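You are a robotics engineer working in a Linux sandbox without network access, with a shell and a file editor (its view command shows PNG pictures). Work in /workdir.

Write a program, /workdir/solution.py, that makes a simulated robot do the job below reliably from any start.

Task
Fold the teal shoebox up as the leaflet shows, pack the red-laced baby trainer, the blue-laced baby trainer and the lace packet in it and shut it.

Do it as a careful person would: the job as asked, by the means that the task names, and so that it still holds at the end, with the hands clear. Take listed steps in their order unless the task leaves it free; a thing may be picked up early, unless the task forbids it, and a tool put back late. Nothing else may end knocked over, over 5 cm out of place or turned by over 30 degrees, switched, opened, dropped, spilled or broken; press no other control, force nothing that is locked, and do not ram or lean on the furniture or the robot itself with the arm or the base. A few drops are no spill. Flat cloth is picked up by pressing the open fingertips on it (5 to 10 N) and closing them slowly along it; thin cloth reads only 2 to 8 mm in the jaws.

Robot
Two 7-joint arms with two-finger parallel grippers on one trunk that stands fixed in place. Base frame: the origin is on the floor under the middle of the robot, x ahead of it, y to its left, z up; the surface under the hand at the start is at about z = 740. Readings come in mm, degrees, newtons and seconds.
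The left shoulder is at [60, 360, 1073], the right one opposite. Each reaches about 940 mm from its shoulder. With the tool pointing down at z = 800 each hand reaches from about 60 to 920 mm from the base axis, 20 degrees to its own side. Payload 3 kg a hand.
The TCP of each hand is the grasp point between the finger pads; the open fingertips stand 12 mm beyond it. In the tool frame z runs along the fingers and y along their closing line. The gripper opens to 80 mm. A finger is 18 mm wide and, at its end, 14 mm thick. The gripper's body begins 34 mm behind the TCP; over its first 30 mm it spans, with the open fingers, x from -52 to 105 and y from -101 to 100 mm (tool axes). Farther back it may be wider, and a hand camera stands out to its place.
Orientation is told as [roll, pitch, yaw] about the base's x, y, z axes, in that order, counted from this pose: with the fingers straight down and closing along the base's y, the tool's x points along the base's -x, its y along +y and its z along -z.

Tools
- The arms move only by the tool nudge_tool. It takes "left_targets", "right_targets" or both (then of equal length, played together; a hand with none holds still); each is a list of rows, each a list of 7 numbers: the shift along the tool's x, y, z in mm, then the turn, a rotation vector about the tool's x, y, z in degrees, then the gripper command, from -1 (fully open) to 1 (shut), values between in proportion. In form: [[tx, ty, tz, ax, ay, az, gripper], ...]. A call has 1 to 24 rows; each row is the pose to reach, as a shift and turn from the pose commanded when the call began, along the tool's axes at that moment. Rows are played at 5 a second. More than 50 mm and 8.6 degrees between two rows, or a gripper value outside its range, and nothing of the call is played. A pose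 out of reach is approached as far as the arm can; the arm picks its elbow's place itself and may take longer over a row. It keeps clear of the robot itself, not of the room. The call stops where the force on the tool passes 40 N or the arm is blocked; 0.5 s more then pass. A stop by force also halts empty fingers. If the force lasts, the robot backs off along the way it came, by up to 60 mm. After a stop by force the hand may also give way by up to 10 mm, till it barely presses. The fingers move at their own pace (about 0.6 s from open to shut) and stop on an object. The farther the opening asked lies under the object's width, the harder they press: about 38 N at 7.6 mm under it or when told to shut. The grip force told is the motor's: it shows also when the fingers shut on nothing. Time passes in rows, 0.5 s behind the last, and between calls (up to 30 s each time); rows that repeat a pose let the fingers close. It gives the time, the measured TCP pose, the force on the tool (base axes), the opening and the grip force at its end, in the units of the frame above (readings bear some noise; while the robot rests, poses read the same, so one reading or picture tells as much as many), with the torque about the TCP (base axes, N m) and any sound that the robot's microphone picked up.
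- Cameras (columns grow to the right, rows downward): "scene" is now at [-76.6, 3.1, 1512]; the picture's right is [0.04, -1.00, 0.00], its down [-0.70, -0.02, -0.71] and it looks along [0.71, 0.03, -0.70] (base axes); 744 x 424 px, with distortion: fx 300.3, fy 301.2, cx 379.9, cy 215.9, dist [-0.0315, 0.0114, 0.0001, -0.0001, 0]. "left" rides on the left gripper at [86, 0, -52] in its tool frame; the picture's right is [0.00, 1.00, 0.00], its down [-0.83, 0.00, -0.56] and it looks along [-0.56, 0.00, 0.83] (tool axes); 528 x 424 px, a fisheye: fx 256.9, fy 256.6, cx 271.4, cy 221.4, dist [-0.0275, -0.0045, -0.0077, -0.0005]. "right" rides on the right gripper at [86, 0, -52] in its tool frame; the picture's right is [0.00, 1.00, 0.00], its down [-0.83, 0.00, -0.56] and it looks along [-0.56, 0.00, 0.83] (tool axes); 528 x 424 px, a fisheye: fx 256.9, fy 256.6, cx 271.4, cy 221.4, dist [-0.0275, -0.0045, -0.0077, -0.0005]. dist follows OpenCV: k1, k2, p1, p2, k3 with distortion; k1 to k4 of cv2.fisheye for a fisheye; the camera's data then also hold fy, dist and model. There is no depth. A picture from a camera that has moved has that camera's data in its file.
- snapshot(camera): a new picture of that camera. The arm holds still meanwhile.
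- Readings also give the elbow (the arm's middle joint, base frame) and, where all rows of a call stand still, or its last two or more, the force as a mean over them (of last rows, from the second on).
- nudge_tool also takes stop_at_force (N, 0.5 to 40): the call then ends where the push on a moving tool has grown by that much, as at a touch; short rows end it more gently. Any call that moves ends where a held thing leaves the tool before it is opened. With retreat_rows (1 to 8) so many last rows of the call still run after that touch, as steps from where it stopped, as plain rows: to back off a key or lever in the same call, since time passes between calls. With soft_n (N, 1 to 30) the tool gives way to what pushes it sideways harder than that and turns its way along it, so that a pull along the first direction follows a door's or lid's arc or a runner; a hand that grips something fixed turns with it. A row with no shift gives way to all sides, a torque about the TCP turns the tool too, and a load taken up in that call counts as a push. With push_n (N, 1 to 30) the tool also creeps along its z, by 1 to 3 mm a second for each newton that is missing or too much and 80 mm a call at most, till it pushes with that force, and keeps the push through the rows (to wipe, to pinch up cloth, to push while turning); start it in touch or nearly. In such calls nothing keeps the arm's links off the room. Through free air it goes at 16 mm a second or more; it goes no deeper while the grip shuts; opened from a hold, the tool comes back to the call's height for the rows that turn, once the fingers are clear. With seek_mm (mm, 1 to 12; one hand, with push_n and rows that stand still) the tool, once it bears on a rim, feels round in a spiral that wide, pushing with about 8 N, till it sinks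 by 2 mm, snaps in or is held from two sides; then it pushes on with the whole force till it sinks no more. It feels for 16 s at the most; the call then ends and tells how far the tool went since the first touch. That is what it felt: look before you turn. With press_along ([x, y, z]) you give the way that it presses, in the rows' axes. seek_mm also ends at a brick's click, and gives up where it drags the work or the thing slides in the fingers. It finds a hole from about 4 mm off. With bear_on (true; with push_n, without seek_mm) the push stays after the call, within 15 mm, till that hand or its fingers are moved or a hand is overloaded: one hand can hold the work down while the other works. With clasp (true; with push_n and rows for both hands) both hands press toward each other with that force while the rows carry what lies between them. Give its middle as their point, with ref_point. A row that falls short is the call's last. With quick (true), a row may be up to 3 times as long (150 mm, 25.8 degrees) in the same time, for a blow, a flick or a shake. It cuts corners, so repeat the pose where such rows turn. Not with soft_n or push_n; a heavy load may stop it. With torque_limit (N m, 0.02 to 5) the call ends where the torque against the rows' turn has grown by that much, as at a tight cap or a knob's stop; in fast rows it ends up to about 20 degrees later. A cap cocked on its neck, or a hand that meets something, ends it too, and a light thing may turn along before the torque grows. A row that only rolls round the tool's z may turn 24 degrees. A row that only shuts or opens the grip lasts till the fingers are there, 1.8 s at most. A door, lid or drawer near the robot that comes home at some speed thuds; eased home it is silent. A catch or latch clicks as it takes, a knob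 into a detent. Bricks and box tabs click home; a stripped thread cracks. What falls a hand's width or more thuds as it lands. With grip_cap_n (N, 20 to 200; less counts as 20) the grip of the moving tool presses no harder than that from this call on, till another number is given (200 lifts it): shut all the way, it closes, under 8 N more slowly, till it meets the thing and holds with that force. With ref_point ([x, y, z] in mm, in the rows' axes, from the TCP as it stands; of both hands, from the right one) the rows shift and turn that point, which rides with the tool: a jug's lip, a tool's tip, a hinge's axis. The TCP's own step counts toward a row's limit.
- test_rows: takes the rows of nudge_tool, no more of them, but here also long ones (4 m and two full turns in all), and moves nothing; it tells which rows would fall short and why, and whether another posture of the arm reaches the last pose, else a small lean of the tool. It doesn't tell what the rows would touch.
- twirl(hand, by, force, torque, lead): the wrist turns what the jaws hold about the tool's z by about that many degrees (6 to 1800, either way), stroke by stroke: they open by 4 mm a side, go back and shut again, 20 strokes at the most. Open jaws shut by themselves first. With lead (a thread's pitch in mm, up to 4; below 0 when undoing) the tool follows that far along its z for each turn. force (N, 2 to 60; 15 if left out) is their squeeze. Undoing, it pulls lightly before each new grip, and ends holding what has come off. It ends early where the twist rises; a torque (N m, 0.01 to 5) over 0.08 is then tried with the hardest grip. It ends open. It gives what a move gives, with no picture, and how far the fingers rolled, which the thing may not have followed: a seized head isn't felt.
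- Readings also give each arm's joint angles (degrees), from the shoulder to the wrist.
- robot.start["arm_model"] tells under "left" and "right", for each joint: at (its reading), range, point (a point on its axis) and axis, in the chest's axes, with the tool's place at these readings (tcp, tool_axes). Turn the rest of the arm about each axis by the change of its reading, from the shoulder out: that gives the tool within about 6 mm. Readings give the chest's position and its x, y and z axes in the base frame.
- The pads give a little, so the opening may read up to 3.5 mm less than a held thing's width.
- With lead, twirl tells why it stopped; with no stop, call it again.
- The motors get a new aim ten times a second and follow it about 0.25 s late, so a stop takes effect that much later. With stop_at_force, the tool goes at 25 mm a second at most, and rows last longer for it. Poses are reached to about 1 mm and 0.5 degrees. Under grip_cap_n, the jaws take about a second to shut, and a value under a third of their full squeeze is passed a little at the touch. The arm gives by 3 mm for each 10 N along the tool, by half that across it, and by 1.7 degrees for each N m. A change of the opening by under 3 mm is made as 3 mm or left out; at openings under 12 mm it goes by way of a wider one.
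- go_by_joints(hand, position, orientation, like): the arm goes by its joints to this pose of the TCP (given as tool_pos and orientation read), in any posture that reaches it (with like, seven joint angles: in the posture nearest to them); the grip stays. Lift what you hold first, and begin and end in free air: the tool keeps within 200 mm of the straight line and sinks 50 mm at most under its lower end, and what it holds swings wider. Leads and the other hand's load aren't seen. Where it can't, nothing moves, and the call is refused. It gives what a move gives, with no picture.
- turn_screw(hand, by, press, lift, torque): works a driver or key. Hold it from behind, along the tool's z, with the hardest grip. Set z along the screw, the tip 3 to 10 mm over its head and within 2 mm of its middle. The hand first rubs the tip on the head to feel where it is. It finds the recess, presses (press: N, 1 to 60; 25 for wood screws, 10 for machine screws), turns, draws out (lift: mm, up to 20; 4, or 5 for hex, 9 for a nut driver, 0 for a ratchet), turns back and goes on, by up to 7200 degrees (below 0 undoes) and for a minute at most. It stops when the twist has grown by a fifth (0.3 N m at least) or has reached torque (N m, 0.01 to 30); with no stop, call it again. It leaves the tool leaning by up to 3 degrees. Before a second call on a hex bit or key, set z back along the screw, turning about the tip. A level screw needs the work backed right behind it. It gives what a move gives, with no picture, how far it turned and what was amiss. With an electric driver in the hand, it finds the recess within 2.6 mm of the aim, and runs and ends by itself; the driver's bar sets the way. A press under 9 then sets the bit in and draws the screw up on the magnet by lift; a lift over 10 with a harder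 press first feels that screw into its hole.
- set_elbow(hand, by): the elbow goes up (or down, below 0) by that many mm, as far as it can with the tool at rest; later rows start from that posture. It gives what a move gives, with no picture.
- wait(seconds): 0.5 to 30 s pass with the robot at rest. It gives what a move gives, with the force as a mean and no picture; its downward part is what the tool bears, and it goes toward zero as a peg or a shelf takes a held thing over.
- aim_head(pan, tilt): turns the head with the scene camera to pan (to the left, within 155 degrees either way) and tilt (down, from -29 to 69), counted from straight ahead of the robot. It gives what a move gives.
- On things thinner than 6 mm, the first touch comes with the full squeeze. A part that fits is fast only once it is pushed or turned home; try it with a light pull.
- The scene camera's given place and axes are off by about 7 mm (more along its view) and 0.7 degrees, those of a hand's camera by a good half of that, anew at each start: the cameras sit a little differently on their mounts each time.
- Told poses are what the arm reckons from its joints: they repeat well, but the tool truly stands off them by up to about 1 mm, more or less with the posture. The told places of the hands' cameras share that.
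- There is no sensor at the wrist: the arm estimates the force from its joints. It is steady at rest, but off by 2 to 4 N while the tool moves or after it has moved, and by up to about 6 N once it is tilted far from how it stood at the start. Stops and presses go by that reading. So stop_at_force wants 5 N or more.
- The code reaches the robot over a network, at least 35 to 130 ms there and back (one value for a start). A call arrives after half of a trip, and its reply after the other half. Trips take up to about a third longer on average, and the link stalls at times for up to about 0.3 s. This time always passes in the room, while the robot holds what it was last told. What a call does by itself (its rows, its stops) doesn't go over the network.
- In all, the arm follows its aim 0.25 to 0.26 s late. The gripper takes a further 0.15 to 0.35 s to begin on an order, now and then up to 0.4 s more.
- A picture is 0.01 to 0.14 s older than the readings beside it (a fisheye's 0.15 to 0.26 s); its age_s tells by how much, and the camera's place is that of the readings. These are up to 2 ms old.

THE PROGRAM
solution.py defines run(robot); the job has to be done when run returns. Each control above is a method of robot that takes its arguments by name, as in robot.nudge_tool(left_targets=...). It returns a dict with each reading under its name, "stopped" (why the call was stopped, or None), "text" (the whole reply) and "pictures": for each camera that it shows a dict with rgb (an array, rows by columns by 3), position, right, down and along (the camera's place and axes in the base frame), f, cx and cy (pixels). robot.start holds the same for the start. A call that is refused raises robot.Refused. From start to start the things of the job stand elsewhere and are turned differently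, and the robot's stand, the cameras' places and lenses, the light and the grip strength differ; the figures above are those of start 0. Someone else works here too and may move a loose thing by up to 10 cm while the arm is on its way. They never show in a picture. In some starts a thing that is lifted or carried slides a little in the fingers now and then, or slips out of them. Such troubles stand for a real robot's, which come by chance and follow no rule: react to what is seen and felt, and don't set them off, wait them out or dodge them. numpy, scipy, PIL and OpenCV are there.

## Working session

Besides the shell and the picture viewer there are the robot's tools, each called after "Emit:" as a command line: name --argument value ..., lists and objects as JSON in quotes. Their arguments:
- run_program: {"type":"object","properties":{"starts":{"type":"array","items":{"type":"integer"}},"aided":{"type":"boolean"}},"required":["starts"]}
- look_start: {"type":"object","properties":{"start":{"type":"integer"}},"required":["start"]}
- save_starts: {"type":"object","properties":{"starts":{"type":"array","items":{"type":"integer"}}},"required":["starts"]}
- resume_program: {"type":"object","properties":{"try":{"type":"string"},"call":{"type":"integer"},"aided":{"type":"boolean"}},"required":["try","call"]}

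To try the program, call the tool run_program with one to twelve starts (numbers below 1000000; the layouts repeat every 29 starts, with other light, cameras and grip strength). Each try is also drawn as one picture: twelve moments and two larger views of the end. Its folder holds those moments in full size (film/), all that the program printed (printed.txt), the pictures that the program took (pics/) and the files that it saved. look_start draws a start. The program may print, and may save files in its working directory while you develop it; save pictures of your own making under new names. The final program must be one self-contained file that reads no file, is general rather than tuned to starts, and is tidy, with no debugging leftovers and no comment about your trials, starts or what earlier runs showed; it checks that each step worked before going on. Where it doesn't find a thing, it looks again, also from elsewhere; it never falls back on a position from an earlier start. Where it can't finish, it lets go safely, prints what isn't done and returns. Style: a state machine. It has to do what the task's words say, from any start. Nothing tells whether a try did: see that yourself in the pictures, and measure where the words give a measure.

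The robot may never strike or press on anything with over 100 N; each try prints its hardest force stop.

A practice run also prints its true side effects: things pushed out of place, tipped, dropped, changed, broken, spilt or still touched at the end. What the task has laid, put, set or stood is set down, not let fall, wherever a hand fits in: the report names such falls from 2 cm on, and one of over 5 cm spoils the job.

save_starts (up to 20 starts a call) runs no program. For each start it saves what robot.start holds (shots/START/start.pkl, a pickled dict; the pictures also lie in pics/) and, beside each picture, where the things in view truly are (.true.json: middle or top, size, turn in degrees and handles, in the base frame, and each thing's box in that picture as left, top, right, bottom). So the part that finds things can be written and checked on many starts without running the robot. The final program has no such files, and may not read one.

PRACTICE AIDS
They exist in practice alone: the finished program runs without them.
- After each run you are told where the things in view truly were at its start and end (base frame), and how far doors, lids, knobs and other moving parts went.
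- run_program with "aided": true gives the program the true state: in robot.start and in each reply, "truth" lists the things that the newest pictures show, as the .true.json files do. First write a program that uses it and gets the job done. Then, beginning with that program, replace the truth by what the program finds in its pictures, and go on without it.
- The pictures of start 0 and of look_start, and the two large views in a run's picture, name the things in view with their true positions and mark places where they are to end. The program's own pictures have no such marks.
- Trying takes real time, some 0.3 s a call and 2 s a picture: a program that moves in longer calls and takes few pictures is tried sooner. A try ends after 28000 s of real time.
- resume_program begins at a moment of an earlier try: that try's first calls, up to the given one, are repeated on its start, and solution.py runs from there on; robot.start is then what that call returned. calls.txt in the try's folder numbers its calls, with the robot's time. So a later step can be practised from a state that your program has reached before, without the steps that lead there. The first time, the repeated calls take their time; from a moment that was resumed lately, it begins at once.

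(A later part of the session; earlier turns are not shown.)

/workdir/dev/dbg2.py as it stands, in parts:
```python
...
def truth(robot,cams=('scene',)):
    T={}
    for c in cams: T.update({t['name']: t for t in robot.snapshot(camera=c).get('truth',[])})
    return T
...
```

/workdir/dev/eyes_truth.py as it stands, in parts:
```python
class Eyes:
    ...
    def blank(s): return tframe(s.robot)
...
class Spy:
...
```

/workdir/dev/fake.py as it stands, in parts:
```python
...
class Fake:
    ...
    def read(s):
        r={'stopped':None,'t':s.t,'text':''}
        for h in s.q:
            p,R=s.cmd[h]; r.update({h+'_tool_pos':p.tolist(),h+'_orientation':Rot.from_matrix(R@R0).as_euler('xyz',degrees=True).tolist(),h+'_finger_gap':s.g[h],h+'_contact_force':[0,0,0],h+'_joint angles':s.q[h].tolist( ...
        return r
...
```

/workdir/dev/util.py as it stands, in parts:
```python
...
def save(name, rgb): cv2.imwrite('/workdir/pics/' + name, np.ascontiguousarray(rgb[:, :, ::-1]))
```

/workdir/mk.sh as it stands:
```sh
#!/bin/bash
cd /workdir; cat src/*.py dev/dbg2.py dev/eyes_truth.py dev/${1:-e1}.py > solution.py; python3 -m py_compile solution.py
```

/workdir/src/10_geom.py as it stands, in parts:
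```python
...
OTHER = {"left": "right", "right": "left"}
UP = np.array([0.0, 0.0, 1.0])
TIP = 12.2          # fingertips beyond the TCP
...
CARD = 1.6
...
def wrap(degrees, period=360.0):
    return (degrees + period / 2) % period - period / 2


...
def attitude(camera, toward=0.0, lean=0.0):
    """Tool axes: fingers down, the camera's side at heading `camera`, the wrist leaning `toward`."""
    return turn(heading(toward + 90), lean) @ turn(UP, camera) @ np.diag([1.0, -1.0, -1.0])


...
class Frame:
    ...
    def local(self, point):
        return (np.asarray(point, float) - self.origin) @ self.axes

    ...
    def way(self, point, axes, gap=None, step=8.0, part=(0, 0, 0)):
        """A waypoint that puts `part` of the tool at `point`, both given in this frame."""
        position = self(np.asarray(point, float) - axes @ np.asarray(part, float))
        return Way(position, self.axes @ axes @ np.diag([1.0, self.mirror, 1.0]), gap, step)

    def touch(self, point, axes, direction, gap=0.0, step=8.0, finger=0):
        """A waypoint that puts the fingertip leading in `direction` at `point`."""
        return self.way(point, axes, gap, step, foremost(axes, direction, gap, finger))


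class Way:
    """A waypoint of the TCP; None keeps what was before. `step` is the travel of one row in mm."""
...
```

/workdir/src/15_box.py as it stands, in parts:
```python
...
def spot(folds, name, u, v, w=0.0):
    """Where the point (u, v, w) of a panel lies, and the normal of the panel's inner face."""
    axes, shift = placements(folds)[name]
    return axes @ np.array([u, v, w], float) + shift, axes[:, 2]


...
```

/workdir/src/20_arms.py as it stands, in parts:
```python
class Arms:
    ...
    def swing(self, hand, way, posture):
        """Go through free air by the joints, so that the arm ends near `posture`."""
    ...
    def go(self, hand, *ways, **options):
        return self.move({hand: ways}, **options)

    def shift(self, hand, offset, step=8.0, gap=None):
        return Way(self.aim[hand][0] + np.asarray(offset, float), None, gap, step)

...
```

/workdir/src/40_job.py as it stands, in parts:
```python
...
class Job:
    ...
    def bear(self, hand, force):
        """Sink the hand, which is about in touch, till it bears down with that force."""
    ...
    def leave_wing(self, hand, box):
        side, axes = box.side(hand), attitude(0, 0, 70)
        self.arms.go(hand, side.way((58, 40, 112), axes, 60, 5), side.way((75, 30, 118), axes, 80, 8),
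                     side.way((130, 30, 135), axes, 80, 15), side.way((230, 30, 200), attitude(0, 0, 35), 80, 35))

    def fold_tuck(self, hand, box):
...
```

```bash
cd /workdir && cat src/40_job.py
```

```text
DRAG_SPOTS = [(176, 0), (-176, 0), (40, -84), (-40, -84), (30, 248), (-30, 248),
              (101, 175), (-101, 175), (108, -80), (-108, -80)]
HUB = np.array([0.0, 50.0, 0.0])


class Job:
    def __init__(self, robot):
        self.robot = robot
        self.arms = Arms(robot)
        self.eyes = Eyes(robot, self.arms)

    def press(self, hand, box, point, axes, posture, gap=0.0, force=25.0):
        """Hold the card down with the fingertips."""
        arms, point = self.arms, np.array([*point, CARD])
        arms.swing(hand, box.touch(point + 110 * UP, axes, -UP, gap, 40), posture)
        arms.go(hand, box.touch(point + 6 * UP, axes, -UP, gap, 22), box.touch(point - 3 * UP, axes, -UP, gap, 4))
        self.bear(hand, force)

    def bear(self, hand, force):
        """Sink the hand, which is about in touch, till it bears down with that force."""
        arms = self.arms
        for _ in range(4):
            lacking = force - arms.force(hand)[2]
            if abs(lacking) < 3:
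                return
            arms.go(hand, arms.shift(hand, -UP * np.clip(lacking / 4.5, -3, 3.5)))

    def stroke(self, box, goal):
        """One drag of the flat blank toward `goal`, with a fingertip of each hand pressed on it."""
        arms, edge = self.arms, self.eyes.edge
        spots = [box((u, v, 0)) for u, v in DRAG_SPOTS]
        twist, travel = wrap(goal.yaw - box.yaw), goal(HUB) - box(HUB)

        def slide(point, share):
            arm = point - box(HUB)
            return (turn(UP, twist * share) @ arm - arm + travel * share) / 0.72

        share = min(1.0, 65 / max(np.linalg.norm(slide(point, 0.1)) * 10 for point in spots))
        spots = [p for p in spots if min(edge.local(p + k * slide(p, share))[0] for k in (0, 0.9)) > 15]
        ends = {"left": max(spots, key=lambda p: p[1]), "right": min(spots, key=lambda p: p[1])}
        ways = {hand: slide(point, share) for hand, point in ends.items()}
        starts = {hand: ends[hand] - 0.15 * ways[hand] + (CARD + TIP) * UP for hand in HANDS}
        facing = {"left": attitude(145), "right": attitude(215)}
        arms.move({hand: [Way(starts[hand] + 70 * UP, facing[hand], 0), Way(starts[hand] + 4 * UP, step=20),
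                          Way(starts[hand] - 3 * UP, step=4)] for hand in HANDS})
        paths = {}
        for hand in HANDS:
            start = np.array([*starts[hand][:2], arms.position(hand)[2] - 2.5])
            end = start + ways[hand]
            paths[hand] = [Way(start), Way(end, step=np.linalg.norm(ways[hand]) / 8 + 0.01), Way(),
                           Way(end + 10 * UP, step=4), Way(end + 130 * UP)]
        try:
            arms.move(paths)
        except Trouble:
            arms.move({hand: [arms.shift(hand, 10 * UP, 4), arms.shift(hand, 130 * UP, 40)] for hand in HANDS})

    def drag_to(self, goal_for, near, straight):
        for _ in range(25):
            box = self.eyes.blank()
            goal = goal_for(box)
            if np.linalg.norm(goal(HUB) - box(HUB)) < near and abs(wrap(goal.yaw - box.yaw)) < straight:
                return box
            self.stroke(box, goal)
        raise Trouble("the blank does not follow the fingertips")

    def place_blank(self):
        """Bring the blank to the table's edge, its lid to the left and its near side jutting out."""
        edge = self.eyes.edge
        box = self.eyes.blank()
        hub = edge((135, 0, 0))

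        def about(yaw):
            return Frame(hub - turn(UP, yaw) @ HUB, yaw)

        if abs(wrap(box.yaw - edge.yaw)) > 12:
            self.drag_to(lambda now: about(now.yaw), 25, 180)
            self.drag_to(lambda now: about(edge.yaw), 40, 8)
        self.drag_to(lambda now: Frame(edge((32, -30, 0)), edge.yaw), 3.5, 1.2)

    def let_go(self, hand, box, away):
        arms = self.arms
        arms.go(hand, arms.shift(hand, 12 * UP), arms.shift(hand, box.axes @ away, 35))

    def hold_far_side(self, hand, box):
        """Press the far side flap down, clear of the sweep of the ears and the wings."""
        posture = (6, 60, 41, 68, -24, 79, -136) if hand == "left" else (7, 49, 27, 80, -11, 72, -146)
        self.press(hand, box, (186, 0), attitude(0, 0, 20), posture, gap=60)

    def fold_front(self):
        arms = self.arms
        box = self.eyes.blank()
        hook, push = attitude(-90, -90, 30), attitude(-90, -90, 25)
        under = (0, 0.7, 0.7)
        arms.swing("right", box.touch((-80, -130, 70), hook, under), (25, 0, 0, 158, 82, 24, -136))
        self.press("left", box, (25, 20), attitude(70, 70, 24), (-20, 45, 55, 128, -30, 22, -60))

        def along(angle, u):
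            point, normal = spot({"front": angle}, "front", u, -100)
            return box.touch(point, blend(hook, push, (angle - 50) / 40), normal)

        lift = [box.touch(spot({"front": angle}, "front", -80, -113)[0] + (0, 7, -12), hook, under, step=6)
                for angle in range(0, 61, 10)]
        arms.go("right", box.touch((-80, -130, 10), hook, under, step=25), box.touch((-80, -130, -17), hook, under),
                box.touch((-80, -106, -17), hook, under, step=5), *lift,
                *(along(angle, -66) for angle in (*range(70, 121, 10), 125)))
        self.log('125','right')
        arms.go("right", *(along(angle, -66) for angle in range(115, 59, -10)), box.touch((-66, -115, 40), push, (0, 1, 0)),
                box.way((0, -170, 150), push, step=30))
        self.let_go("left", box, (40, 150, 150))

    def fold_back(self):
        arms = self.arms
        box = self.eyes.blank()
        under = (0, -0.7, 0.7)

        def at(u, v, w, lean, step=10.0):
            return box.touch((u, v, w), attitude(90, 90, lean), under, step=step)

        def along(angle):
            point, normal = spot({"back": angle}, "back", np.interp(angle, (95, 130), (50, 20)), 102)
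            return box.touch(point, attitude(90, 90, np.interp(angle, (95, 120), (42, 25))), normal)

        arms.swing("left", at(-73, 295, 70, 30, 40), (11, -3, 0, 163, 67, 30, -139))
        self.hold_far_side("right", box)
        arms.go("left", at(-73, 292, 10, 30, 25), at(-73, 292, -17, 30), at(-73, 266, -17, 30, 5), at(-73, 263, 15, 35, 6),
                at(-68, 250, 45, 52))
        arms.go("left", at(-35, 243, 62, 50), at(0, 235, 76, 55), at(55, 212, 98, 65), at(55, 182, 108, 69),
                at(55, 146, 112, 70), at(55, 100, 90, 63), at(55, 72, 66, 52), along(95),
                *map(along, (*range(105, 146, 10), 152)))
        self.log('152','left')
        goal = along(160).position[2]
        for _ in range(6):
            above = arms.position("left")[2] - goal
            if above < 0.7 or arms.force("left")[2] > 28:
                break
            arms.go("left", arms.shift("left", -UP * min(3, 1.5 * above)))
            self.log('above %.1f'%above,'left')
        arms.go("left", *map(along, range(150, 89, -10)), at(50, 95, 52, 45), at(50, 160, 130, 30, 30))
        self.let_go("right", box, (30, -120, 180))

    def holding(self, box, hand, lift=0.0, gap=0.0, step=8.0, out=0.0, roll=0.0):
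        """The pose in which that hand pinches the front wall near its own end; `roll` tips the box over that end."""
        tip, pivot = turn((0, 1, 0), roll), np.array([85.5, 0, 0])
        point = pivot + tip @ (np.array([55, -56 - out, 43 + lift]) - pivot)
        return box.side(hand).way(point, tip @ attitude(0, 0, 26), gap, step)

    def pinch_front(self, hand, box, posture=(35, 10, -8, 143, 62, 30, -100)):
        arms = self.arms
        arms.swing(hand, self.holding(box, hand, 90, 60, 40, 45), posture)
        arms.go(hand, self.holding(box, hand, 35, 60, 25, 18), self.holding(box, hand, -4, 60, 10, 14),
                self.holding(box, hand, 0, 14, 3, 1), self.holding(box, hand))
        arms.go(hand, Way(), Way())

    def leave_front(self, hand, box):
        self.arms.go(hand, self.holding(box, hand, 0, 56, 8, 10), Way(), self.holding(box, hand, 40, 56, 15, 16),
                     box.side(hand).way((200, -90, 150), attitude(0), 56, 40))

    def carry(self, hand, box, goal):
        """Slide the box by its pinched front wall."""
        travel, twist = goal.origin - box.origin, wrap(goal.yaw - box.yaw)
        self.arms.go(hand, *(self.holding(Frame(box.origin + travel * min(1, 2 * share), box.yaw + twist * share),
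                                          hand, step=14) for share in np.linspace(0, 1, 13)[1:]))

    def turn_box(self):
        arms, edge = self.arms, self.eyes.edge
        box = self.eyes.blank()
        arms.go("left", box.way((60, 330, 200), attitude(110), step=45))
        self.pinch_front("right", box, (30, 30, 0, 120, 15, 48, -160))
        self.log('pinched')
        goal = Frame(edge((105, 100, 0)), edge.yaw - 90)
        self.carry("right", box, goal)
        self.leave_front("right", goal)
        return goal

    def fold_ears(self, hand, box):
        arms, side, holder = self.arms, box.side(hand), OTHER[hand]

        def tip(u, v, w, camera, lean, gap, step=8.0, toward=0):
            """The pad of the finger that is nearer to the lid, or to the side once the hand has turned."""
            return side.way((u, v, w), attitude(camera, toward, lean), gap, step, (0, -gap / 2, TIP))

        arms.swing(hand, tip(200, 88, 110, 0, 32, 80, toward=-18), (-5, 15, 12, 135, 58, 40, -125))
        self.press(holder, box.side(holder), (184, 0), attitude(0, 0, 6), (0, 20, 25, 128, -10, 30, -65), gap=60)
        arms.go(hand, tip(175, 88, 36, 0, 32, 80, 25, -18), tip(128, 86, 30, 0, 32, 80, 10, -18),
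                tip(129, 70, 15, 0, 29, 80), tip(127, 46, 14, 0, 29, 80))
        self.log('15')
        arms.go(hand, tip(117, 30, 15, -10, 29, 60))
        self.log('48')
        arms.go(hand, tip(105, 21, 17, -40, 26, 50), tip(92, 19, 20, -70, 18, 50), tip(74, 20, 22, -85, 8, 50))
        self.log('110')
        arms.go(hand, tip(56, 29, 21, -90, 0, 50), tip(49, 46, 21, -90, 0, 50))
        self.log('162')
        arms.go(hand, tip(46, 26, 22, -90, 0, 50), tip(42, 6, 26, -90, 0, 50), tip(45, -20, 85, -90, 0, 50, 20),
                tip(120, -80, 90, -40, 15, 70, 30), tip(134, -115, 75, 0, 30, 70, 30), tip(132, -112, 18, 0, 30, 70, 20),
                tip(126, -56, 18, 0, 30, 70))
        self.log('35')
        arms.go(hand, tip(114, -38, 18, 0, 30, 70), tip(96, -28, 22, 0, 25, 70), tip(77, -26, 26, 0, 18, 55), tip(60, -31, 27, 0, 12, 45))
        self.log('130')
        arms.go(hand, tip(56, -42, 26, 0, 12, 28, 4), tip(55, -52, 24, 0, 12, 14, 4), tip(55, -56, 24, 0, 12, 6, 3), Way())
        self.log('175')
        arms.go(hand, tip(54, -45, 24, 0, 12, 50), Way(), tip(50, -45, 85, 0, 12, 50, 15), tip(200, -40, 150, 0, 20, 50, 40))
        self.let_go(holder, box.side(holder), (40, -30, 130))
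        self.log('ears',hand)

    def right_back_wall(self, hand, box):
        """Stand the back wall up again by pushing the lid's wing from behind."""
        arms, side = self.arms, box.side(hand)

        def tip(u, v, w, step=10.0):
            return side.way((u, v, w), attitude(0, 0, 33), 0, step, (0, 0, TIP))

        arms.swing(hand, tip(200, 160, 130), (-5, 15, 12, 135, 58, 40, -125))
        arms.go(hand, tip(112, 150, 108, 20), tip(112, 110, 115))
        arms.go(hand, tip(112, 58, 116))
        arms.go(hand, tip(112, 115, 116), tip(200, 115, 130, 25))
        self.log('righted')

    def roll_side(self, hand, box):
        arms, side, holder = self.arms, box.side(hand), OTHER[hand]

        def lower(u, w, step=8.0):
            return side.way((u, 0, w), attitude(-90, 0, 35), 80, step, (0, -40, TIP))

        def upper(u, w, step=8.0):
            return side.way((u, 0, w), attitude(-90, 0, 25), 48, step, (0, 24 + FINGER, TIP))

        def over(outer, inner, lean, gap, reach=38, step=8.0):
            point, normal = spot({"Rout": outer, "Rtop": inner / 2, "Rin": inner / 2}, "Rin", 147.7 + reach, 0)
            return side.touch(point, attitude(-90, 0, lean), normal, gap, step, 1)

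        arms.swing(hand, lower(270, 130), (-20, 12, 38, 143, 48, 34, -42))
        arms.go(holder, self.holding(box, holder, roll=10, step=2))
        self.log('rolled')
        arms.go(hand, lower(228, 50, 25), lower(222, 23), lower(190, 23))
        arms.move({holder: [self.holding(box, holder, step=1)], hand: [lower(184, 27, 1.5)]})
        self.log('hooked',hand)
        arms.go(hand, lower(172, 48), lower(155, 66), lower(120, 88))
        self.log('55,35',hand)
        arms.go(hand, lower(79, 90), lower(52, 78))
        self.log('90,70',hand)
        arms.go(hand, lower(79, 92, 15), lower(120, 92, 15), lower(160, 92, 15), lower(185, 125, 20),
                upper(185, 130, 25), upper(175, 75, 20))
        self.log('between',hand)
        arms.go(hand, upper(135, 82), over(60, 38, 25, 48), over(75, 50, 25, 48), over(90, 70, 25, 48))
        self.log('90,70',hand)
        arms.go(hand, over(91, 90, 25, 48), over(91, 110, 22, 46))
        self.log('90,110',hand)
        arms.go(hand, over(90, 125, 17, 40, step=3), over(90, 140, 12, 32, step=3))
        self.log('90,140',hand)
        self.lock_side(hand, box)
        self.leave_front(holder, box)
        self.log('side',hand)

    def lock_side(self, hand, box):
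        """Squeeze the double wall between the jaws, and press it down, till both tabs have clicked."""
        arms, side, down = self.arms, box.side(hand), attitude(-90)
        arms.clicks = 0
        arms.go(hand, side.way((78, 0, 36), attitude(-90, 0, 4), 18, 2), side.way((81, 0, 29), down, 14, 2), Way())
        arms.go(hand, side.way((83, 0, 29), down, 0, 2), Way(), Way(), Way())
        self.log('shut',hand)
        if arms.gap(hand) > 9:
            raise Trouble("the inner wall is not down")
        arms.go(hand, Way(gap=24), Way(), side.way((83, 0, 82), down, 24, 15))
        if arms.clicks < 2:
            arms.go(hand, Way(gap=0), Way(), side.way((82, 0, 71), down, 0, 3))
            for force in (9, 14, 19):
                if arms.clicks < 2:
                    self.bear(hand, force)
        arms.go(hand, side.way((83, 0, 90), down, step=10), side.way((220, -40, 160), attitude(-60), step=40))
        if arms.clicks < 2:
            raise Trouble("the tabs have not clicked")

    def pack(self, hand, thing, box, grip, height, across):
        """Take a thing `grip` mm ahead of its middle and `height` mm over its foot, and set it down in the box."""
        arms, down = self.arms, attitude(-90)
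        beside = box.side(hand).way((265, -30, 110), down, None, 30)
        arms.go(hand, beside)
        arms.go(hand, *arms.turning(hand, thing.way((0, grip, 110), down, 60)))
        arms.go(hand, thing.way((0, grip, 60), down, 60, 25), thing.way((0, grip, height), down, 60, 12))
        arms.go(hand, Way(gap=0), grip_cap_n=20)
        width = arms.gap(hand)
        self.log('grip %.1f'%width)
        arms.go(hand, thing.way((0, grip, height + 25), down, 0, 10))
        arms.go(hand, *arms.turning(hand, box.side(hand).way((265, -30, height + 25), down, 0, 25)))
        arms.go(hand, box.side(hand).way((220, grip, height + 68), down, 0, 20), box.way((across, grip + 3, height + 68), down, 0, 20))
        self.log('over')
        arms.go(hand, box.way((across, grip + 3, 45), down, 0, 8))
        arms.go(hand, box.way((across, grip + 2, 29), down, 0, 3), stop_at_force=6)
        self.log('down')
        arms.go(hand, Way(gap=width + 9), Way(), Way())
        arms.go(hand, box.way((across, grip, 110), down, step=14), beside)

    def spread_trainers(self, hand, box):
        """Make room for the packet by opening the jaws between the trainers."""
        arms, down = self.arms, attitude(-90)
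        arms.go(hand, box.way((0, -8, 110), down, 0, 25), Way(), box.way((0, -8, 50), down, 0, 15),
                box.way((0, -8, 29), down, 0, 5))
        arms.go(hand, *(Way(gap=gap) for gap in range(8, 41, 4)), Way(), Way(), Way(gap=25), Way())
        arms.go(hand, box.way((0, -8, 130), down, step=14))

    def pinch_tuck(self, hand, box):
        arms, side, axes = self.arms, box.side(hand), attitude(0, 0, 12)
        arms.swing(hand, side.way((15, 56, 270), axes, 70), (25, 5, -5, 135, 10, 45, -60))
        arms.go(hand, side.way((0, 56, 208), axes, 70, 15), Way(gap=0), Way(), Way(), Way(), grip_cap_n=200)

    def fold_wing(self, hand, box):
        """Sweep the wing round with one finger and squeeze it flat on the lid. The hand keeps its hold."""
        arms, side, axes = self.arms, box.side(hand), attitude(0, 0, 70)

        def along(angle, gap=80):
            point, normal = spot({"back": 90, "Rwing": angle}, "Rwing", 78.5 + np.interp(angle, (90, 150), (38, 34)), 165)
            return side.touch(point, axes, normal, gap, 10, 1)

        arms.swing(hand, side.way((210, 130, 150), axes, 80), (-20, 35, 35, 120, 70, 70, -120))
        arms.go(hand, side.way((125, 130, 112), axes, 80, 25), *map(along, range(0, 151, 15)))
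        self.log('wing150')
        arms.go(hand, along(158, 50), side.way((58, 58, 112), axes, 22, 5), side.way((58, 55, 112), axes, 0, 3), Way(), Way())
        self.log('wing')

    def leave_wing(self, hand, box):
        side, axes = box.side(hand), attitude(0, 0, 70)
        self.arms.go(hand, side.way((58, 40, 112), axes, 60, 5), side.way((75, 30, 118), axes, 80, 8),
                     side.way((130, 30, 135), axes, 80, 15), side.way((230, 30, 200), attitude(0, 0, 35), 80, 35))

    def fold_tuck(self, hand, box):
        arms, side, axes = self.arms, box.side(hand), attitude(0)

        def along(angle, gap=80):
            point, normal = spot({"back": 90, "tuck": angle}, "tuck", 10, 222.5 + 40)
            return side.touch(point, axes, normal, gap, 10, 1)

        arms.swing(hand, side.way((40, 135, 270), axes, 80), (25, 5, -5, 135, 10, 45, -60))
        arms.go(hand, side.way((10, 130, 218), axes, 80, 25), *map(along, range(0, 136, 15)))
        self.log('tuck135')
        arms.go(hand, along(135, 46), Way())
        self.leave_wing(OTHER[hand], box)
        arms.go(hand, side.way((10, 50, 146), axes, 20, 4), side.way((10, 55, 143), axes, 0, 3), Way(), Way())
        self.log('tuck')

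    def shut_lid(self, hand, box):
        """Carry the lid down by its ridge, the tuck held in by the front finger, and press it home."""
        arms, side, axes = self.arms, box.side(hand), attitude(0)

        def astride(lid, tuck, gap, step=8.0):
            ridge = spot({"back": 90, "lid": lid}, "lid", 10, 222.5)[0]
            behind, ahead = np.tan(np.radians(lid)), np.tan(np.radians(180 - lid - tuck))
            depth = (gap - 3) / (behind + ahead)
            return side.way(ridge + (0, depth * (behind - ahead) / 2, TIP + 1 - depth), axes, gap, step)

        def pressing(lid, step=5.0):
            point = spot({"back": 90, "lid": lid}, "lid", 10, 195, 0)[0]
            return side.way(point, axes, 80, step, (0, -40, TIP))

        arms.go(hand, astride(0, 140, 28), astride(5, 125, 36), astride(15, 115, 40))
        self.log('15')
        arms.go(hand, *(astride(lid, 115, 40) for lid in (22, 30, 38)))
        self.log('38')
        arms.go(hand, astride(46, 115, 46), astride(53, 115, 52), astride(59, 114, 56, 5))
        self.log('59')
        arms.go(hand, astride(63, 112, 58, 3), astride(67, 108, 60, 3))
        self.log('67')
        arms.go(hand, pressing(69), *map(pressing, (75, 81, 87)))
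        self.log('87')
        arms.clicks = 0
        arms.go(hand, pressing(90, 2))
        self.log('90')
        for force in (8, 15):
            self.bear(hand, force)
            self.log('press')
        arms.go(hand, arms.shift(hand, 15 * UP), side.way((150, -20, 220), axes, 80, 35))
```

```bash
cd /workdir && cat dev/e1.py dev/dbg2.py dev/eyes_truth.py dev/chk.py dev/fake.py; cat /tmp/t6.py
```

```text
EDGE_X=396
def goods(robot,box):
    T=truth(robot,('scene','left','right'))
    print('   ',[(n[:4],box.local(t['centre']).round().astype(int).tolist(),round(wrap(t['yaw']-box.yaw)),t['tilt']) for n,t in T.items() if n[:4] in('red-','blue','lace') and abs(box.local(t['centre'])[0])<120])
def run(robot):
    robot=Spy(robot)
    J=Job(robot); log=J.log; quiet=lambda *a:None; arms=J.arms
    box=J.eyes.blank()
    arms.go('right',box.way((230,-20,270),attitude(-45)))
    J.pinch_tuck('right',box); J.fold_wing('left',box)
    arms.go('right',Way(gap=70),Way(),arms.shift('right',(0,0,60),20),arms.shift('right',(0,-200,60),40))
    J.fold_wing('right',box); J.leave_wing('right',box); log('left wing')
    J.fold_tuck('right',box); J.shut_lid('right',box); log('end'); goods(robot,box)


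import sys, pickle, json
sys.path.insert(0,'/workdir/dev')
SHORTN = {'teal shoebox ':'', 'left':'L','right':'R','front':'F','back':'B',' wall':'w',' ear':'e','outer':'out','inner':'in',' ':''}
def short(n):
    for a,b in SHORTN.items(): n=n.replace(a,b)
    return n
def truth(robot,cams=('scene',)):
    T={}
    for c in cams: T.update({t['name']: t for t in robot.snapshot(camera=c).get('truth',[])})
    return T
def tell(robot, tag='', cams=('scene',)):
    T=truth(robot,cams); b=T.get('teal shoebox')
    print('>>',tag, (b['centre'],b['yaw'],b['tilt']) if b else None, ' '.join(f"{short(n)}={t['now']:.0f}" for n,t in sorted(T.items()) if 'now' in t and abs(t['now'])>1.6))
    return T
def show(A,tag=''):
    print(tag,'t',A.reading['t'],*[f"| {h[0]} e{np.round(A.position(h)-A.aim[h][0],1).tolist()} F{A.force(h).round().astype(int).tolist()} g{A.gap(h):.1f}" for h in HANDS])
def joints(A):
    print('q',*[np.round(A.reading[h+'_joint angles']).astype(int).tolist() for h in HANDS])
def tframe(robot,cams=('right','left','scene')):
    for c in cams:
        b=truth(robot,(c,)).get('teal shoebox')
        if b: return Frame([*b['centre'][:2],746],b['yaw'])
def short_state(A):
    return 't%.0f '%A.reading['t']+' '.join(f"{h[0]}F{A.force(h).round().astype(int).tolist()}g{A.gap(h):.0f}".replace(' ','') for h in HANDS if np.abs(A.force(h)).max()>4.5 or abs(A.gap(h)-A.opening[h])>1)


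class Eyes:
    EDGES={}
    def __init__(s,robot,arms):
        s.robot=robot; s.arms=arms
        b=[t for t in robot.start.get('truth',[]) if t['name']=='packing kit board']
        s.edge=Frame([b[0]['centre'][0]-220 if b and not EDGE_X else EDGE_X,0,746],0)
    def blank(s): return tframe(s.robot)
def _log(s,tag,*cams):
    tell(s.robot,tag+" "+short_state(s.arms),cams or ("scene",))
Job.log=_log
_move=Arms.move
def _move2(s,paths,**o):
    want={h:s.poses(h,w) for h,w in paths.items()}
    try: return _move(s,paths,**o)
    except Trouble as e:
        print('TROUBLE',e); joints(s); show(s)
        for h,P in want.items():
            i=int(np.argmin([np.linalg.norm(p[0]-s.position(h)) for p in P]))
            print(h,'near row',i,'of',len(P),s.position(h), s.robot.test_rows(**{h+'_targets':s.rows(h,P[i+1:i+3] or P[-1:])})['text'][:260])
        raise
Arms.move=_move2

class Spy:
    def __init__(s,r):
        s._r=r; s.start=dict(r.start)
        if 'arm_model' not in s.start: s.start['arm_model']=pickle.load(open('/workdir/shots/8/start.pkl','rb'))['arm_model']
    def __getattr__(s,n):
        f=getattr(s._r,n)
        if n in('start','Refused'): return f
        def g(*a,**k):
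            o=f(*a,**k)
            if n!='test_rows':
                for l in o.get('text','').split('\n'):
                    if l.strip() and not l.startswith(('t:','left','right','chest','head','scene','truth','taken')): print('   TEXT',n,l[:140])
            return o
        return g

def thing(robot,name,cams=('scene','left','right')):
    for c in cams:
        t=truth(robot,(c,)).get(name)
        if t: return Frame([*t['centre'][:2],746],t['yaw'])
import sys; sys.path.insert(0,'/workdir/dev')
from boxm import *
from kin import *
Q0={h:AM[h]['at'] for h in AM}
def arms(F,L,Rr,q):
    o,Rf=F
    for h,(p,R,g) in (('left',L),('right',Rr)):
        q[h],e=ik(h,q[h],o+Rf@p,Rf@R,80)
        if e>1: print('IK',h,round(e,1))
    d=pair_dists(q['left'],q['right'],L[2],Rr[2])
    return {k:v-(20 if set(k)<= {'body','l7','l6','l5','l4'} else 0) for k,v in d.items()}
def tip(p,R,n,g=0): return (np.array(p,float)-R@support(R,n,g),R,g)
def nof(o,*names): return {k:v for k,v in o.items() if not(k[0]=='finger' and k[1] in names)}
DN=[0,0,-1]
def swivel(h,q):
    t,R,P,A=fk(h,q); S,E,W=P[1],P[3],P[5]; d=(W-S)/np.linalg.norm(W-S); up=np.array([0,0,1.])-d*d[2]; up/=np.linalg.norm(up)
    out=np.cross(up,d)*(1 if h=='left' else -1); e=E-S
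    return np.degrees(np.arctan2(e@out,e@up))
def iks(h,q,p,R,sw,it=200):
    q=np.array(q,float)
    for _ in range(it):
        t,Rt,P,Ax=fk(h,q); s=swivel(h,q)
        e=np.r_[(p-t)/300, Rot.from_matrix(R@Rt.T).as_rotvec(),np.radians(sw-s)]
        if np.linalg.norm(e)<1e-4: break
        g=[(swivel(h,q+np.eye(7)[i]*.1)-s)/.1 if i<4 else 0 for i in range(7)]
        J=np.vstack([np.cross(Ax,t-P).T/300,Ax.T,g]); e*=min(1,0.2/np.linalg.norm(e))
        q=q+np.degrees(J.T@np.linalg.solve(J@J.T+1e-4*np.eye(7),e))
    return q
from kin import capsules, sd_cap
LO,HI=np.array(AM['left']['range']).T
def postures(h,p,R,sws=(-25,0,20,40)):
    out=[]
    for seed in (Q0[h],[10,30,20,135,100,20,-130],[10,30,-20,135,-100,20,60],[10,30,20,135,0,30,-170]):
        q=ik(h,seed,p,R,60)[0]
        for sw in sws:
            q=iks(h,q,p,R,sw,25); r=q.copy(); r[4]=(r[4]+180)%360-180; r[6]=(r[6]+225)%360-225
            if np.linalg.norm(fk(h,r)[0]-p)<2 and abs(swivel(h,r)-sw)<1 and (r>LO).all() and (r<HI).all() and not any(np.abs(r-o).max()<3 for o in out): out.append(r)
    return out
def linkd(ql,qr):
    def C(h,q):
        t,R=fk(h,q)[:2]; return capsules(h,q)+[('l7',t-R[:,2]*160,t-R[:,2]*110,46),('b',t-R[:,2]*68-R[:,1]*75,t-R[:,2]*68+R[:,1]*75,30)]
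    return min(sd_cap(np.linspace(a,b,12),c,d,s).min()-r for _,a,b,r in C('left',ql) for _,c,d,s in C('right',qr))
def robust(F,L,Rr):
    o,Rf=F; A=postures('left',o+Rf@L[0],Rf@L[1]); B=postures('right',o+Rf@Rr[0],Rf@Rr[1])
    D=np.array([linkd(a,b) for a in A for b in B]); return (len(A),len(B),np.percentile(D,[0,25,50,100]).round().tolist() if len(D) else None)
import glob,sys,pickle
exec(open('/workdir/dev/chk.py').read())
M={}
exec(''.join(open(f).read() for f in sorted(glob.glob('/workdir/src/*.py')) if 'eyes' not in f),M)
R0=np.diag([-1.,1,-1])
from boxm import _hp
def lowest(p,R,g,xe):
    g=round(g/10)*10
    if g not in _hp: _hp[g]=[(b[0],box_pts(np.array(b[1],float),b[2],b[3],6)) for b in hand_boxes(g)]
    out=[]
    for n,P in _hp[g]:
        if n=='tip': continue
        X=P@R.T+p; out.append((np.minimum(np.maximum(X[:,2]-746,xe-X[:,0]),np.maximum(X[:,2]-740,xe-10-X[:,0])).min(),n))
    return min(out)
class Fake:
    class Refused(Exception): pass
    def __init__(s,xe=400,verbose=True):
        s.q={h:np.array(Q0[h],float) for h in Q0}; s.cmd={h:fk(h,s.q[h])[:2] for h in Q0}; s.g={h:80. for h in Q0}; s.xe=xe; s.t=0; s.v=verbose; s.reset(); s.start=dict(s.read(),**{'arm_model':AM,'chest position':[0,0,1073.]}); s.box=None; s.ang=None; s.skip=()
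    def reset(s): s.w={}
    def worst(s,k,v,n=''):
        if k not in s.w or v<s.w[k][0]: s.w[k]=(v,n)
    def read(s):
        r={'stopped':None,'t':s.t,'text':''}
        for h in s.q:
            p,R=s.cmd[h]; r.update({h+'_tool_pos':p.tolist(),h+'_orientation':Rot.from_matrix(R@R0).as_euler('xyz',degrees=True).tolist(),h+'_finger_gap':s.g[h],h+'_contact_force':[0,0,0],h+'_joint angles':s.q[h].tolist()})
        return r
    def check(s,hands):
        for h in hands:
            q=s.q[h]; m=np.minimum(q-LO,HI-q); s.worst('lim'+h[0],m.min(),f'q{m.argmin()+1}')
            t,R,P,A=fk(h,q); J=np.vstack([np.cross(A,t-P).T/300,A.T]); s.worst('sv'+h[0],100*np.linalg.svd(J)[1][-1])
            s.worst('tab'+h[0],*lowest(*s.cmd[h],s.g[h],s.xe))
        if s.ang is not None:
            for h in hands:
                p=s.box.local(s.cmd[h][0]); R=s.box.axes.T@s.cmd[h][1]
                if np.linalg.norm(p)<330:
                    o={k:v for k,v in clear(s.ang,p,R,round(s.g[h]/10)*10).items() if k[1]!='table' and not(k[0]=='finger' and k[1][1:] in s.skip)}
                    k=min(o,key=o.get); s.worst('tabbox'+h[0],o[k],'-'.join(k))
        s.worst('link',linkd(s.q['left'],s.q['right']))
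        if np.linalg.norm(s.cmd['left'][0]-s.cmd['right'][0])<260:
            o=hh(*[(*s.cmd[h],round(s.g[h]/10)*10) for h in ('left','right')]); k=min(o,key=o.get); s.worst('hh',o[k],'-'.join(k))
    def nudge_tool(s,left_targets=None,right_targets=None,**kw):
        T={h:r for h,r in (('left',left_targets),('right',right_targets)) if r}; base=dict(s.cmd)
        for i in range(len(next(iter(T.values())))):
            for h,rows in T.items():
                r=rows[i]; p0,Rb=base[h]; p=p0+Rb@np.array(r[:3]); R=Rb@Rot.from_rotvec(np.radians(r[3:6])).as_matrix()
                q,e=ik(h,s.q[h],p,R); s.worst('step'+h[0],-np.abs(q-s.q[h]).max()); s.q[h]=q; s.cmd[h]=(p,R); s.g[h]=(1-r[6])*40
                if e>1: s.worst('IK'+h[0],-e)
            s.t+=.2; s.check(T)
        return s.read()
    def go_by_joints(s,hand,position,orientation,like):
        p=np.array(position); R=Rot.from_euler('xyz',orientation,degrees=True).as_matrix()@R0
        q,e=ik(hand,like,p,R,100); s.q[hand]=q; s.cmd[hand]=(p,R)
        if s.v and np.abs(q-like).max()>12: print('   like',hand,list(like),'->',q.round().astype(int).tolist(),round(e))
        s.check([hand]); return s.read()
    def wait(s,seconds): return s.read()
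    def report(s,tag=''):
        if s.v: print(tag,' '.join(f'{k}:{v:.0f}{n and "("+n+")"}' for k,(v,n) in s.w.items() if not(k[:3]=='lim' and v>20 or k[:2]=='sv' and v>12 or k[:3]=='tab' and v>15 or k[:4]=='step' and v>-12 or k=='hh' and v>40)),*[f"{h[0]}{swivel(h,s.q[h]):.0f}{s.q[h].round().astype(int).tolist()}".replace(' ','') for h in s.q])
        w=s.w; s.reset(); return w
def make(xe=400,box=None,verbose=True):
    R=Fake(xe,verbose)
    class Eyes:
        def __init__(s,*a): s.edge=M['Frame']([xe,0,746],0); s.box=box or M['Frame']([xe+32,-30,746],0)
        def __getattr__(s,n): return lambda *a,**k: s.box
    M['Eyes']=Eyes; J=M['Job'](R); J.bear=lambda *a,**k:None; J.log=lambda tag,*a:R.report(tag); M['joints']=lambda *a:None
    return J,R
exec(open('/workdir/dev/fake.py').read())
M['print']=lambda *a:None
F=M['Frame']
for xe in (388,447):
    J,R=make(xe,verbose=True); box=F([xe+105,-40,746],-90)
    R.box=box; R.ang={'front':90,'back':89,'lid':3,'tuck':1}; R.ang.update({s+k:90 for s in 'LR' for k in('fe','be','out','top','in')})
    J.log=lambda *a:None
    J.pack('left',F([656,284,746],-127),box,-20,28.5,-36); R.report('red')
    J.arms.go('left',box.way((-250,-20,200),M['attitude'](-120)))
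    J.pack('right',F([716,-229,746],-158),box,-20,28.5,36); R.report('blue')
    J.spread_trainers('right',box); R.report('spread')
    R.skip=('uck',); J.pinch_tuck('right',box); R.report('ptuck')
    R.skip=('wing','id'); J.fold_wing('left',box); R.report('lwing'); R.ang['Lwing']=175
    J.arms.go('right',M['Way'](gap=70),J.arms.shift('right',(0,0,60),20),J.arms.shift('right',(0,-150,60),40)); R.report()
    J.fold_wing('right',box); R.report('rwing'); R.ang['Rwing']=93; J.leave_wing('right',box); R.report('left')
    R.skip=('wing','id','uck'); J.fold_tuck('right',box); R.report('tuck'); R.ang=None; J.shut_lid('right',box); R.report('shut')
```

```bash
cd /workdir && ls runs | tail -8; cat runs/047*/printed.txt; ls runs/047*/ runs/047*/pics | head -80
```

```text
040_start3
041_start3
042_start8
043_start8
044_start8
045_start8
046_start8
047_start8
>> wing150 t508 lF[-5,1,1]g80 rF[2,-1,0]g2 ([466.0, 1.0, 747.0], -91.0, 0) Bw=90 LBe=90 LFe=90 Linw=92 Llidwing=146 Loutw=90 Lwtop=88 lid=2
>> wing t510 lF[-2,-1,0]g37 rF[2,0,0]g2 ([468.0, 1.0, 747.0], -91.0, 0) Bw=90 Fw=90 LBe=90 LFe=90 Linw=92 Llidwing=149 Loutw=90 Lwtop=88 lid=3 tuckflap=-2
>> wing150 t522 lF[-2,-1,0]g5 ([467.0, -6.0, 747.0], -88.0, 0) Bw=90 LBe=90 Linw=92 Llidwing=172 Loutw=90 Lwtop=88 RBe=90 Rlidwing=146 Rwtop=95
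>> wing t524 lF[2,0,0]g5 rF[0,-2,4]g6 ([464.0, -3.0, 747.0], -91.0, 0) Bw=90 LBe=90 Linw=92 Llidwing=172 Lwtop=88 RBe=90 Rinw=84 Rlidwing=172 Rwtop=95
>> left wing t528 lF[-1,0,0]g5 ([467.0, -6.0, 747.0], -88.0, 0) Bw=90 LBe=90 LFe=90 Linw=92 Llidwing=172 Loutw=90 Lwtop=88 Rlidwing=91
>> tuck135 t536 lF[0,-1,1]g5 ([466.0, -6.0, 747.0], -89.0, 0) Bw=89 LBe=90 LFe=90 Linw=92 Llidwing=172 Loutw=90 Lwtop=88 Rlidwing=91 Rwtop=95 tuckflap=133
>> tuck t543 rF[0,-1,11]g13 ([473.0, -4.0, 752.0], -91.0, 5) Bw=89 LBe=90 Llidwing=172 Lwtop=88 lid=11 RBe=90 Rinw=84 Rlidwing=91 Routw=90 Rwtop=95 tuckflap=158
>> 15 t545  ([467.0, -4.0, 747.0], -91.0, 0) Bw=91 Fw=90 Llidwing=104 Lwtop=88 lid=13 RBe=90 Rinw=84 Rlidwing=91 Routw=90 Rwtop=95 tuckflap=114
>> 38 t547  ([466.0, -4.0, 747.0], -91.0, 0) Bw=91 Fw=90 Linw=92 Llidwing=103 Lwtop=88 lid=36 Rinw=84 Rlidwing=91 Routw=90 Rwtop=95 tuckflap=112
>> 59 t549  ([466.0, -4.0, 747.0], -91.0, 0) Bw=91 Fw=90 Linw=92 Llidwing=103 Lwtop=88 lid=56 Rinw=84 Rlidwing=91 Routw=90 Rwtop=95 tuckflap=111
>> 67 t550  ([466.0, -4.0, 747.0], -91.0, 0) Bw=91 Fw=90 Linw=92 Llidwing=103 Lwtop=88 lid=63 Rinw=84 Rlidwing=91 Routw=90 Rwtop=95 tuckflap=105
>> 87 t554  ([427.0, -4.0, 747.0], -91.0, 0) Bw=91 Fw=90 LFe=90 Llidwing=98 Lwtop=88 lid=82 Rinw=84 Rlidwing=89 Routw=90 Rwtop=95 tuckflap=80
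>> 90 t555 rF[0,-2,6]g80 ([427.0, -4.0, 747.0], -91.0, 0) Bw=91 Fw=91 LFe=90 Llidwing=97 Lwtop=88 lid=86 Rinw=84 Rlidwing=89 Routw=90 Rwtop=95 tuckflap=70
>> press t555 rF[0,-2,6]g80 ([427.0, -4.0, 747.0], -91.0, 0) Bw=91 Fw=91 LFe=90 Llidwing=97 Lwtop=88 lid=86 Rinw=84 Rlidwing=89 Routw=90 Rwtop=95 tuckflap=70
>> press t558 rF[-2,-4,13]g80 ([427.0, -4.0, 747.0], -91.0, 0) Bw=91 Fw=91 LFe=90 Llidwing=96 Lwtop=88 lid=87 Rinw=84 Rlidwing=89 Routw=90 Rwtop=95 tuckflap=64
>> end t560  ([430.0, -10.0, 747.0], -88.0, 0) LBe=90 Llidwing=96 Loutw=90 Lwtop=88 lid=52 RBe=90 Rinw=84 Rlidwing=89 Routw=90 Rwtop=95 tuckflap=72
    [('red-', [-36, -38, 22], 7, 0), ('blue', [68, -30, 22], 5, 0), ('lace', [13, -27, 11], 4, 0)]
runs/047_start8/:
calls.txt
film
film.png
pics
printed.txt
solution.py

runs/047_start8/pics:
310_right.json
310_right.png
319_scene.json
319_scene.png
321_scene.json
321_scene.png
326_scene.json
326_scene.png
328_scene.json
328_scene.png
330_scene.json
330_scene.png
334_scene.json
334_scene.png
338_scene.json
338_scene.png
340_scene.json
340_scene.png
342_scene.json
342_scene.png
344_scene.json
344_scene.png
346_scene.json
346_scene.png
348_scene.json
348_scene.png
350_scene.json
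350_scene.png
351_scene.json
351_scene.png
355_scene.json
355_scene.png
357_scene.json
357_scene.png
358_scene.json
358_scene.png
359_left.json
359_left.png
360_right.json
360_right.png
```

```bash
cd /workdir && python3 -c "
from PIL import Image
ims=[Image.open(f'runs/047_start8/pics/{n}_scene.png').crop((250,130,520,380)).resize((540,500),Image.LANCZOS) for n in (338,340,346,348,350,358)]
W=Image.new('RGB',(1620,1000))
for i,m in enumerate(ims): W.paste(m,((i%3)*540,(i//3)*500))
W.save('/tmp/v.png')
"; cat runs/047_start8/calls.txt | tail -45
```

```text
266 501.4 s go_by_joints
267 502.9 s nudge_tool
268 507.6 s nudge_tool
269 507.6 s snapshot
270 509.8 s nudge_tool
271 509.9 s snapshot
272 513.1 s nudge_tool
273 515.5 s go_by_joints
274 516.9 s nudge_tool
275 521.5 s nudge_tool
276 521.5 s snapshot
277 523.5 s nudge_tool
278 523.6 s snapshot
279 527.5 s nudge_tool
280 527.6 s snapshot
281 530.1 s go_by_joints
282 530.9 s nudge_tool
283 535.9 s nudge_tool
284 536.0 s snapshot
285 537.2 s nudge_tool
286 541.0 s nudge_tool
287 542.8 s nudge_tool
288 542.8 s snapshot
289 544.9 s nudge_tool
290 544.9 s snapshot
291 546.7 s nudge_tool
292 546.8 s snapshot
293 548.6 s nudge_tool
294 548.7 s snapshot
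295 550.1 s nudge_tool
296 550.2 s snapshot
297 553.9 s nudge_tool
298 553.9 s snapshot
299 555.1 s nudge_tool
300 555.2 s snapshot
301 555.3 s snapshot
302 556.1 s nudge_tool
303 556.9 s nudge_tool
304 557.7 s nudge_tool
305 557.7 s snapshot
306 560.0 s nudge_tool
307 560.0 s snapshot
308 560.1 s snapshot
309 560.2 s snapshot
310 560.3 s snapshot
```

View /tmp/v.png

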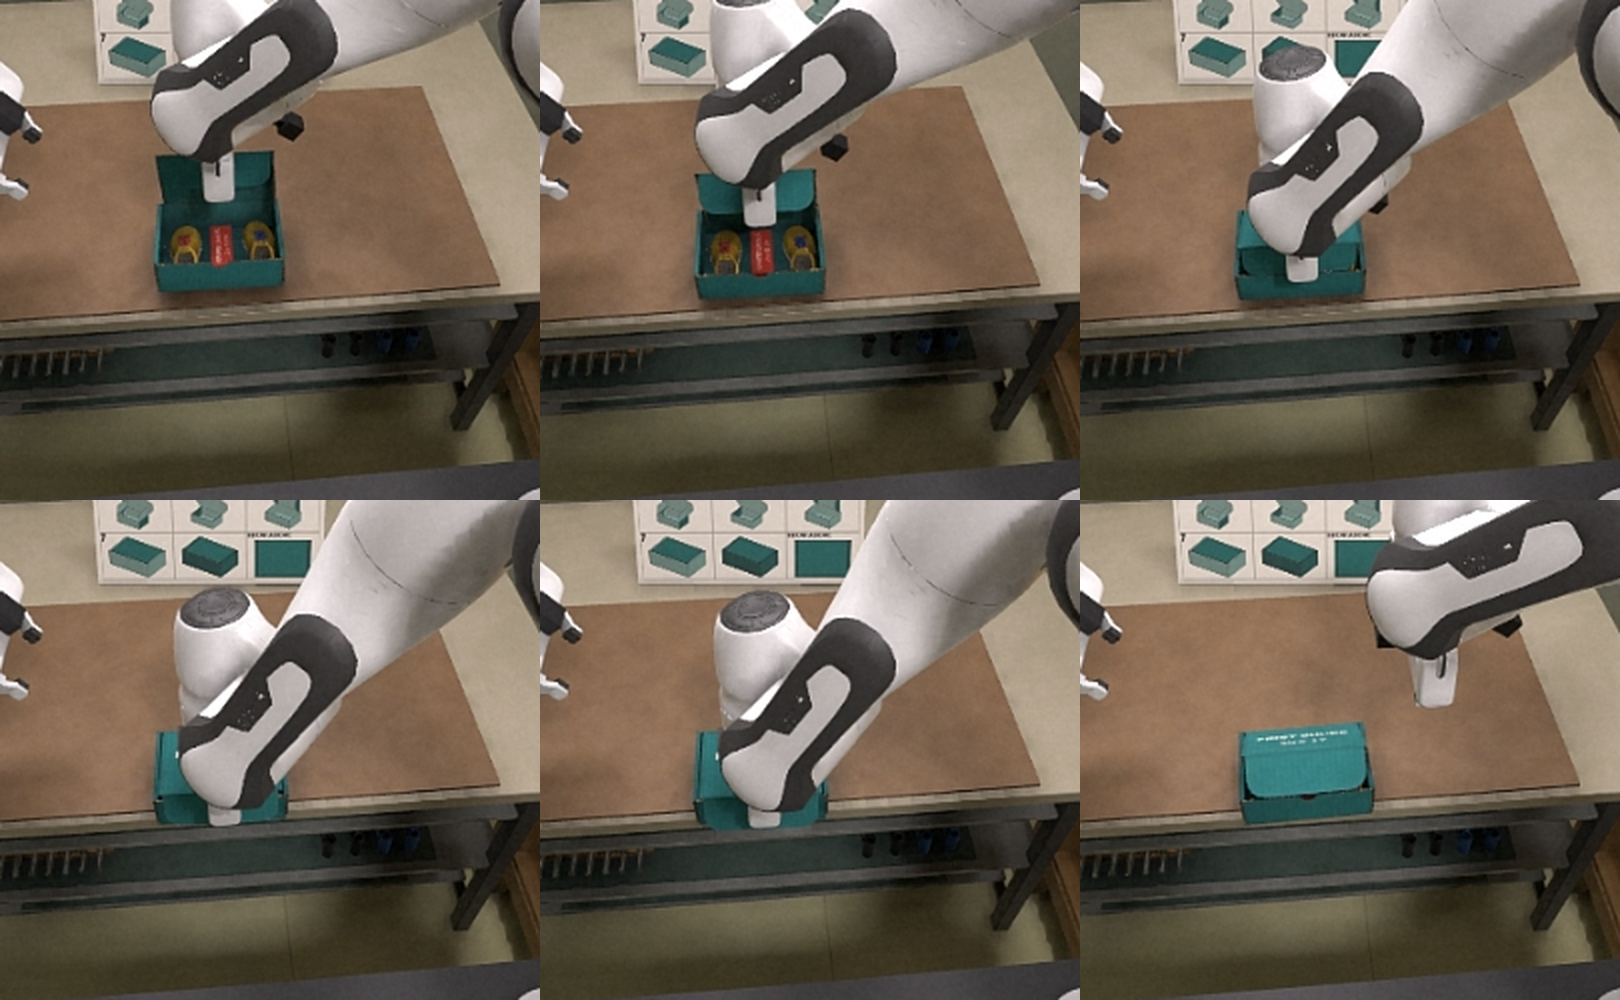

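```bash
cd /workdir && python3 - <<'E'
s=open('src/40_job.py').read()
a=s.index('    def fold_tuck('); 
s=s[:a]+'''    def fold_tuck(self, hand, box):
        """Sweep the tuck forward with the front finger and take the lid's ridge between the jaws."""
        arms, side, axes = self.arms, box.side(hand), attitude(0)

        def along(angle, gap=80):
            point, normal = spot({"back": 90, "tuck": angle}, "tuck", 10, 222.5 + 40)
            return side.touch(point, axes, normal, gap, 10, 1)

        arms.swing(hand, side.way((40, 135, 270), axes, 80), (25, 5, -5, 135, 10, 45, -60))
        arms.go(hand, side.way((10, 130, 218), axes, 80, 25), *map(along, (*range(0, 91, 15), 100)),
                along(100, 65), along(100, 50), Way())
        self.log('tuck100')
        self.leave_wing(OTHER[hand], box)
        self.log('tuck')

    def shut_lid(self, hand, box):
        """Carry the lid down by its ridge, the tuck held in by the front finger, and press it home."""
        arms, side, axes = self.arms, box.side(hand), attitude(0)

        def astride(lid, gap):
            ridge = spot({"back": 90, "lid": lid}, "lid", 10, 222.5)[0]
            behind, ahead = np.tan(np.radians(lid)), np.tan(np.radians(65 - lid))
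            depth = (gap - 3) / (behind + ahead)
            return side.way(ridge + (0, depth * (behind - ahead) / 2, TIP + 1 - depth), axes, gap)

        def pressing(lid, gap, step=4.0):
            point = spot({"back": 90, "lid": lid}, "lid", 10, 163, CARD)[0]
            return side.way(point, axes, gap, step, (0, -gap / 2, TIP))

        arms.go(hand, astride(3, 44), astride(8, 40), astride(15, 40))
        self.log('15')
        arms.go(hand, *(astride(lid, 40) for lid in (22, 30, 38)), astride(44, 46), astride(50, 52), pressing(55, 55))
        self.log('55')
        arms.go(hand, pressing(61, 55), pressing(67, 55))
        self.log('67')
        arms.go(hand, pressing(67, 60), pressing(67, 65), pressing(68, 70), Way())
        self.log('68')
        arms.clicks = 0
        arms.go(hand, *(pressing(lid, 70) for lid in (74, 80, 85)))
        self.log('85')
        arms.go(hand, pressing(90, 70, 2))
        self.log('90')
        for force in (8, 15):
            self.bear(hand, force)
            self.log('press')
        arms.go(hand, arms.shift(hand, 15 * UP), side.way((150, -20, 220), axes, 80, 35))
'''
open('src/40_job.py','w').write(s)
E
cat > dev/e1.py <<'E'

EDGE_X=396
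def goods(robot,box):
    T=truth(robot,('scene','left','right'))
    print('   ',[(n[:4],box.local(t['centre']).round().astype(int).tolist(),round(wrap(t['yaw']-box.yaw)),t['tilt']) for n,t in T.items() if n[:4] in('red-','blue','lace') and abs(box.local(t['centre'])[0])<120])
def run(robot):
    robot=Spy(robot)
    J=Job(robot); log=J.log; quiet=lambda *a:None; arms=J.arms
    box=J.eyes.blank(); arms.opening['left']=0
    J.fold_tuck('right',box); J.shut_lid('right',box); log('end'); goods(robot,J.eyes.blank())
E
./mk.sh
```

```text
(no output)
```

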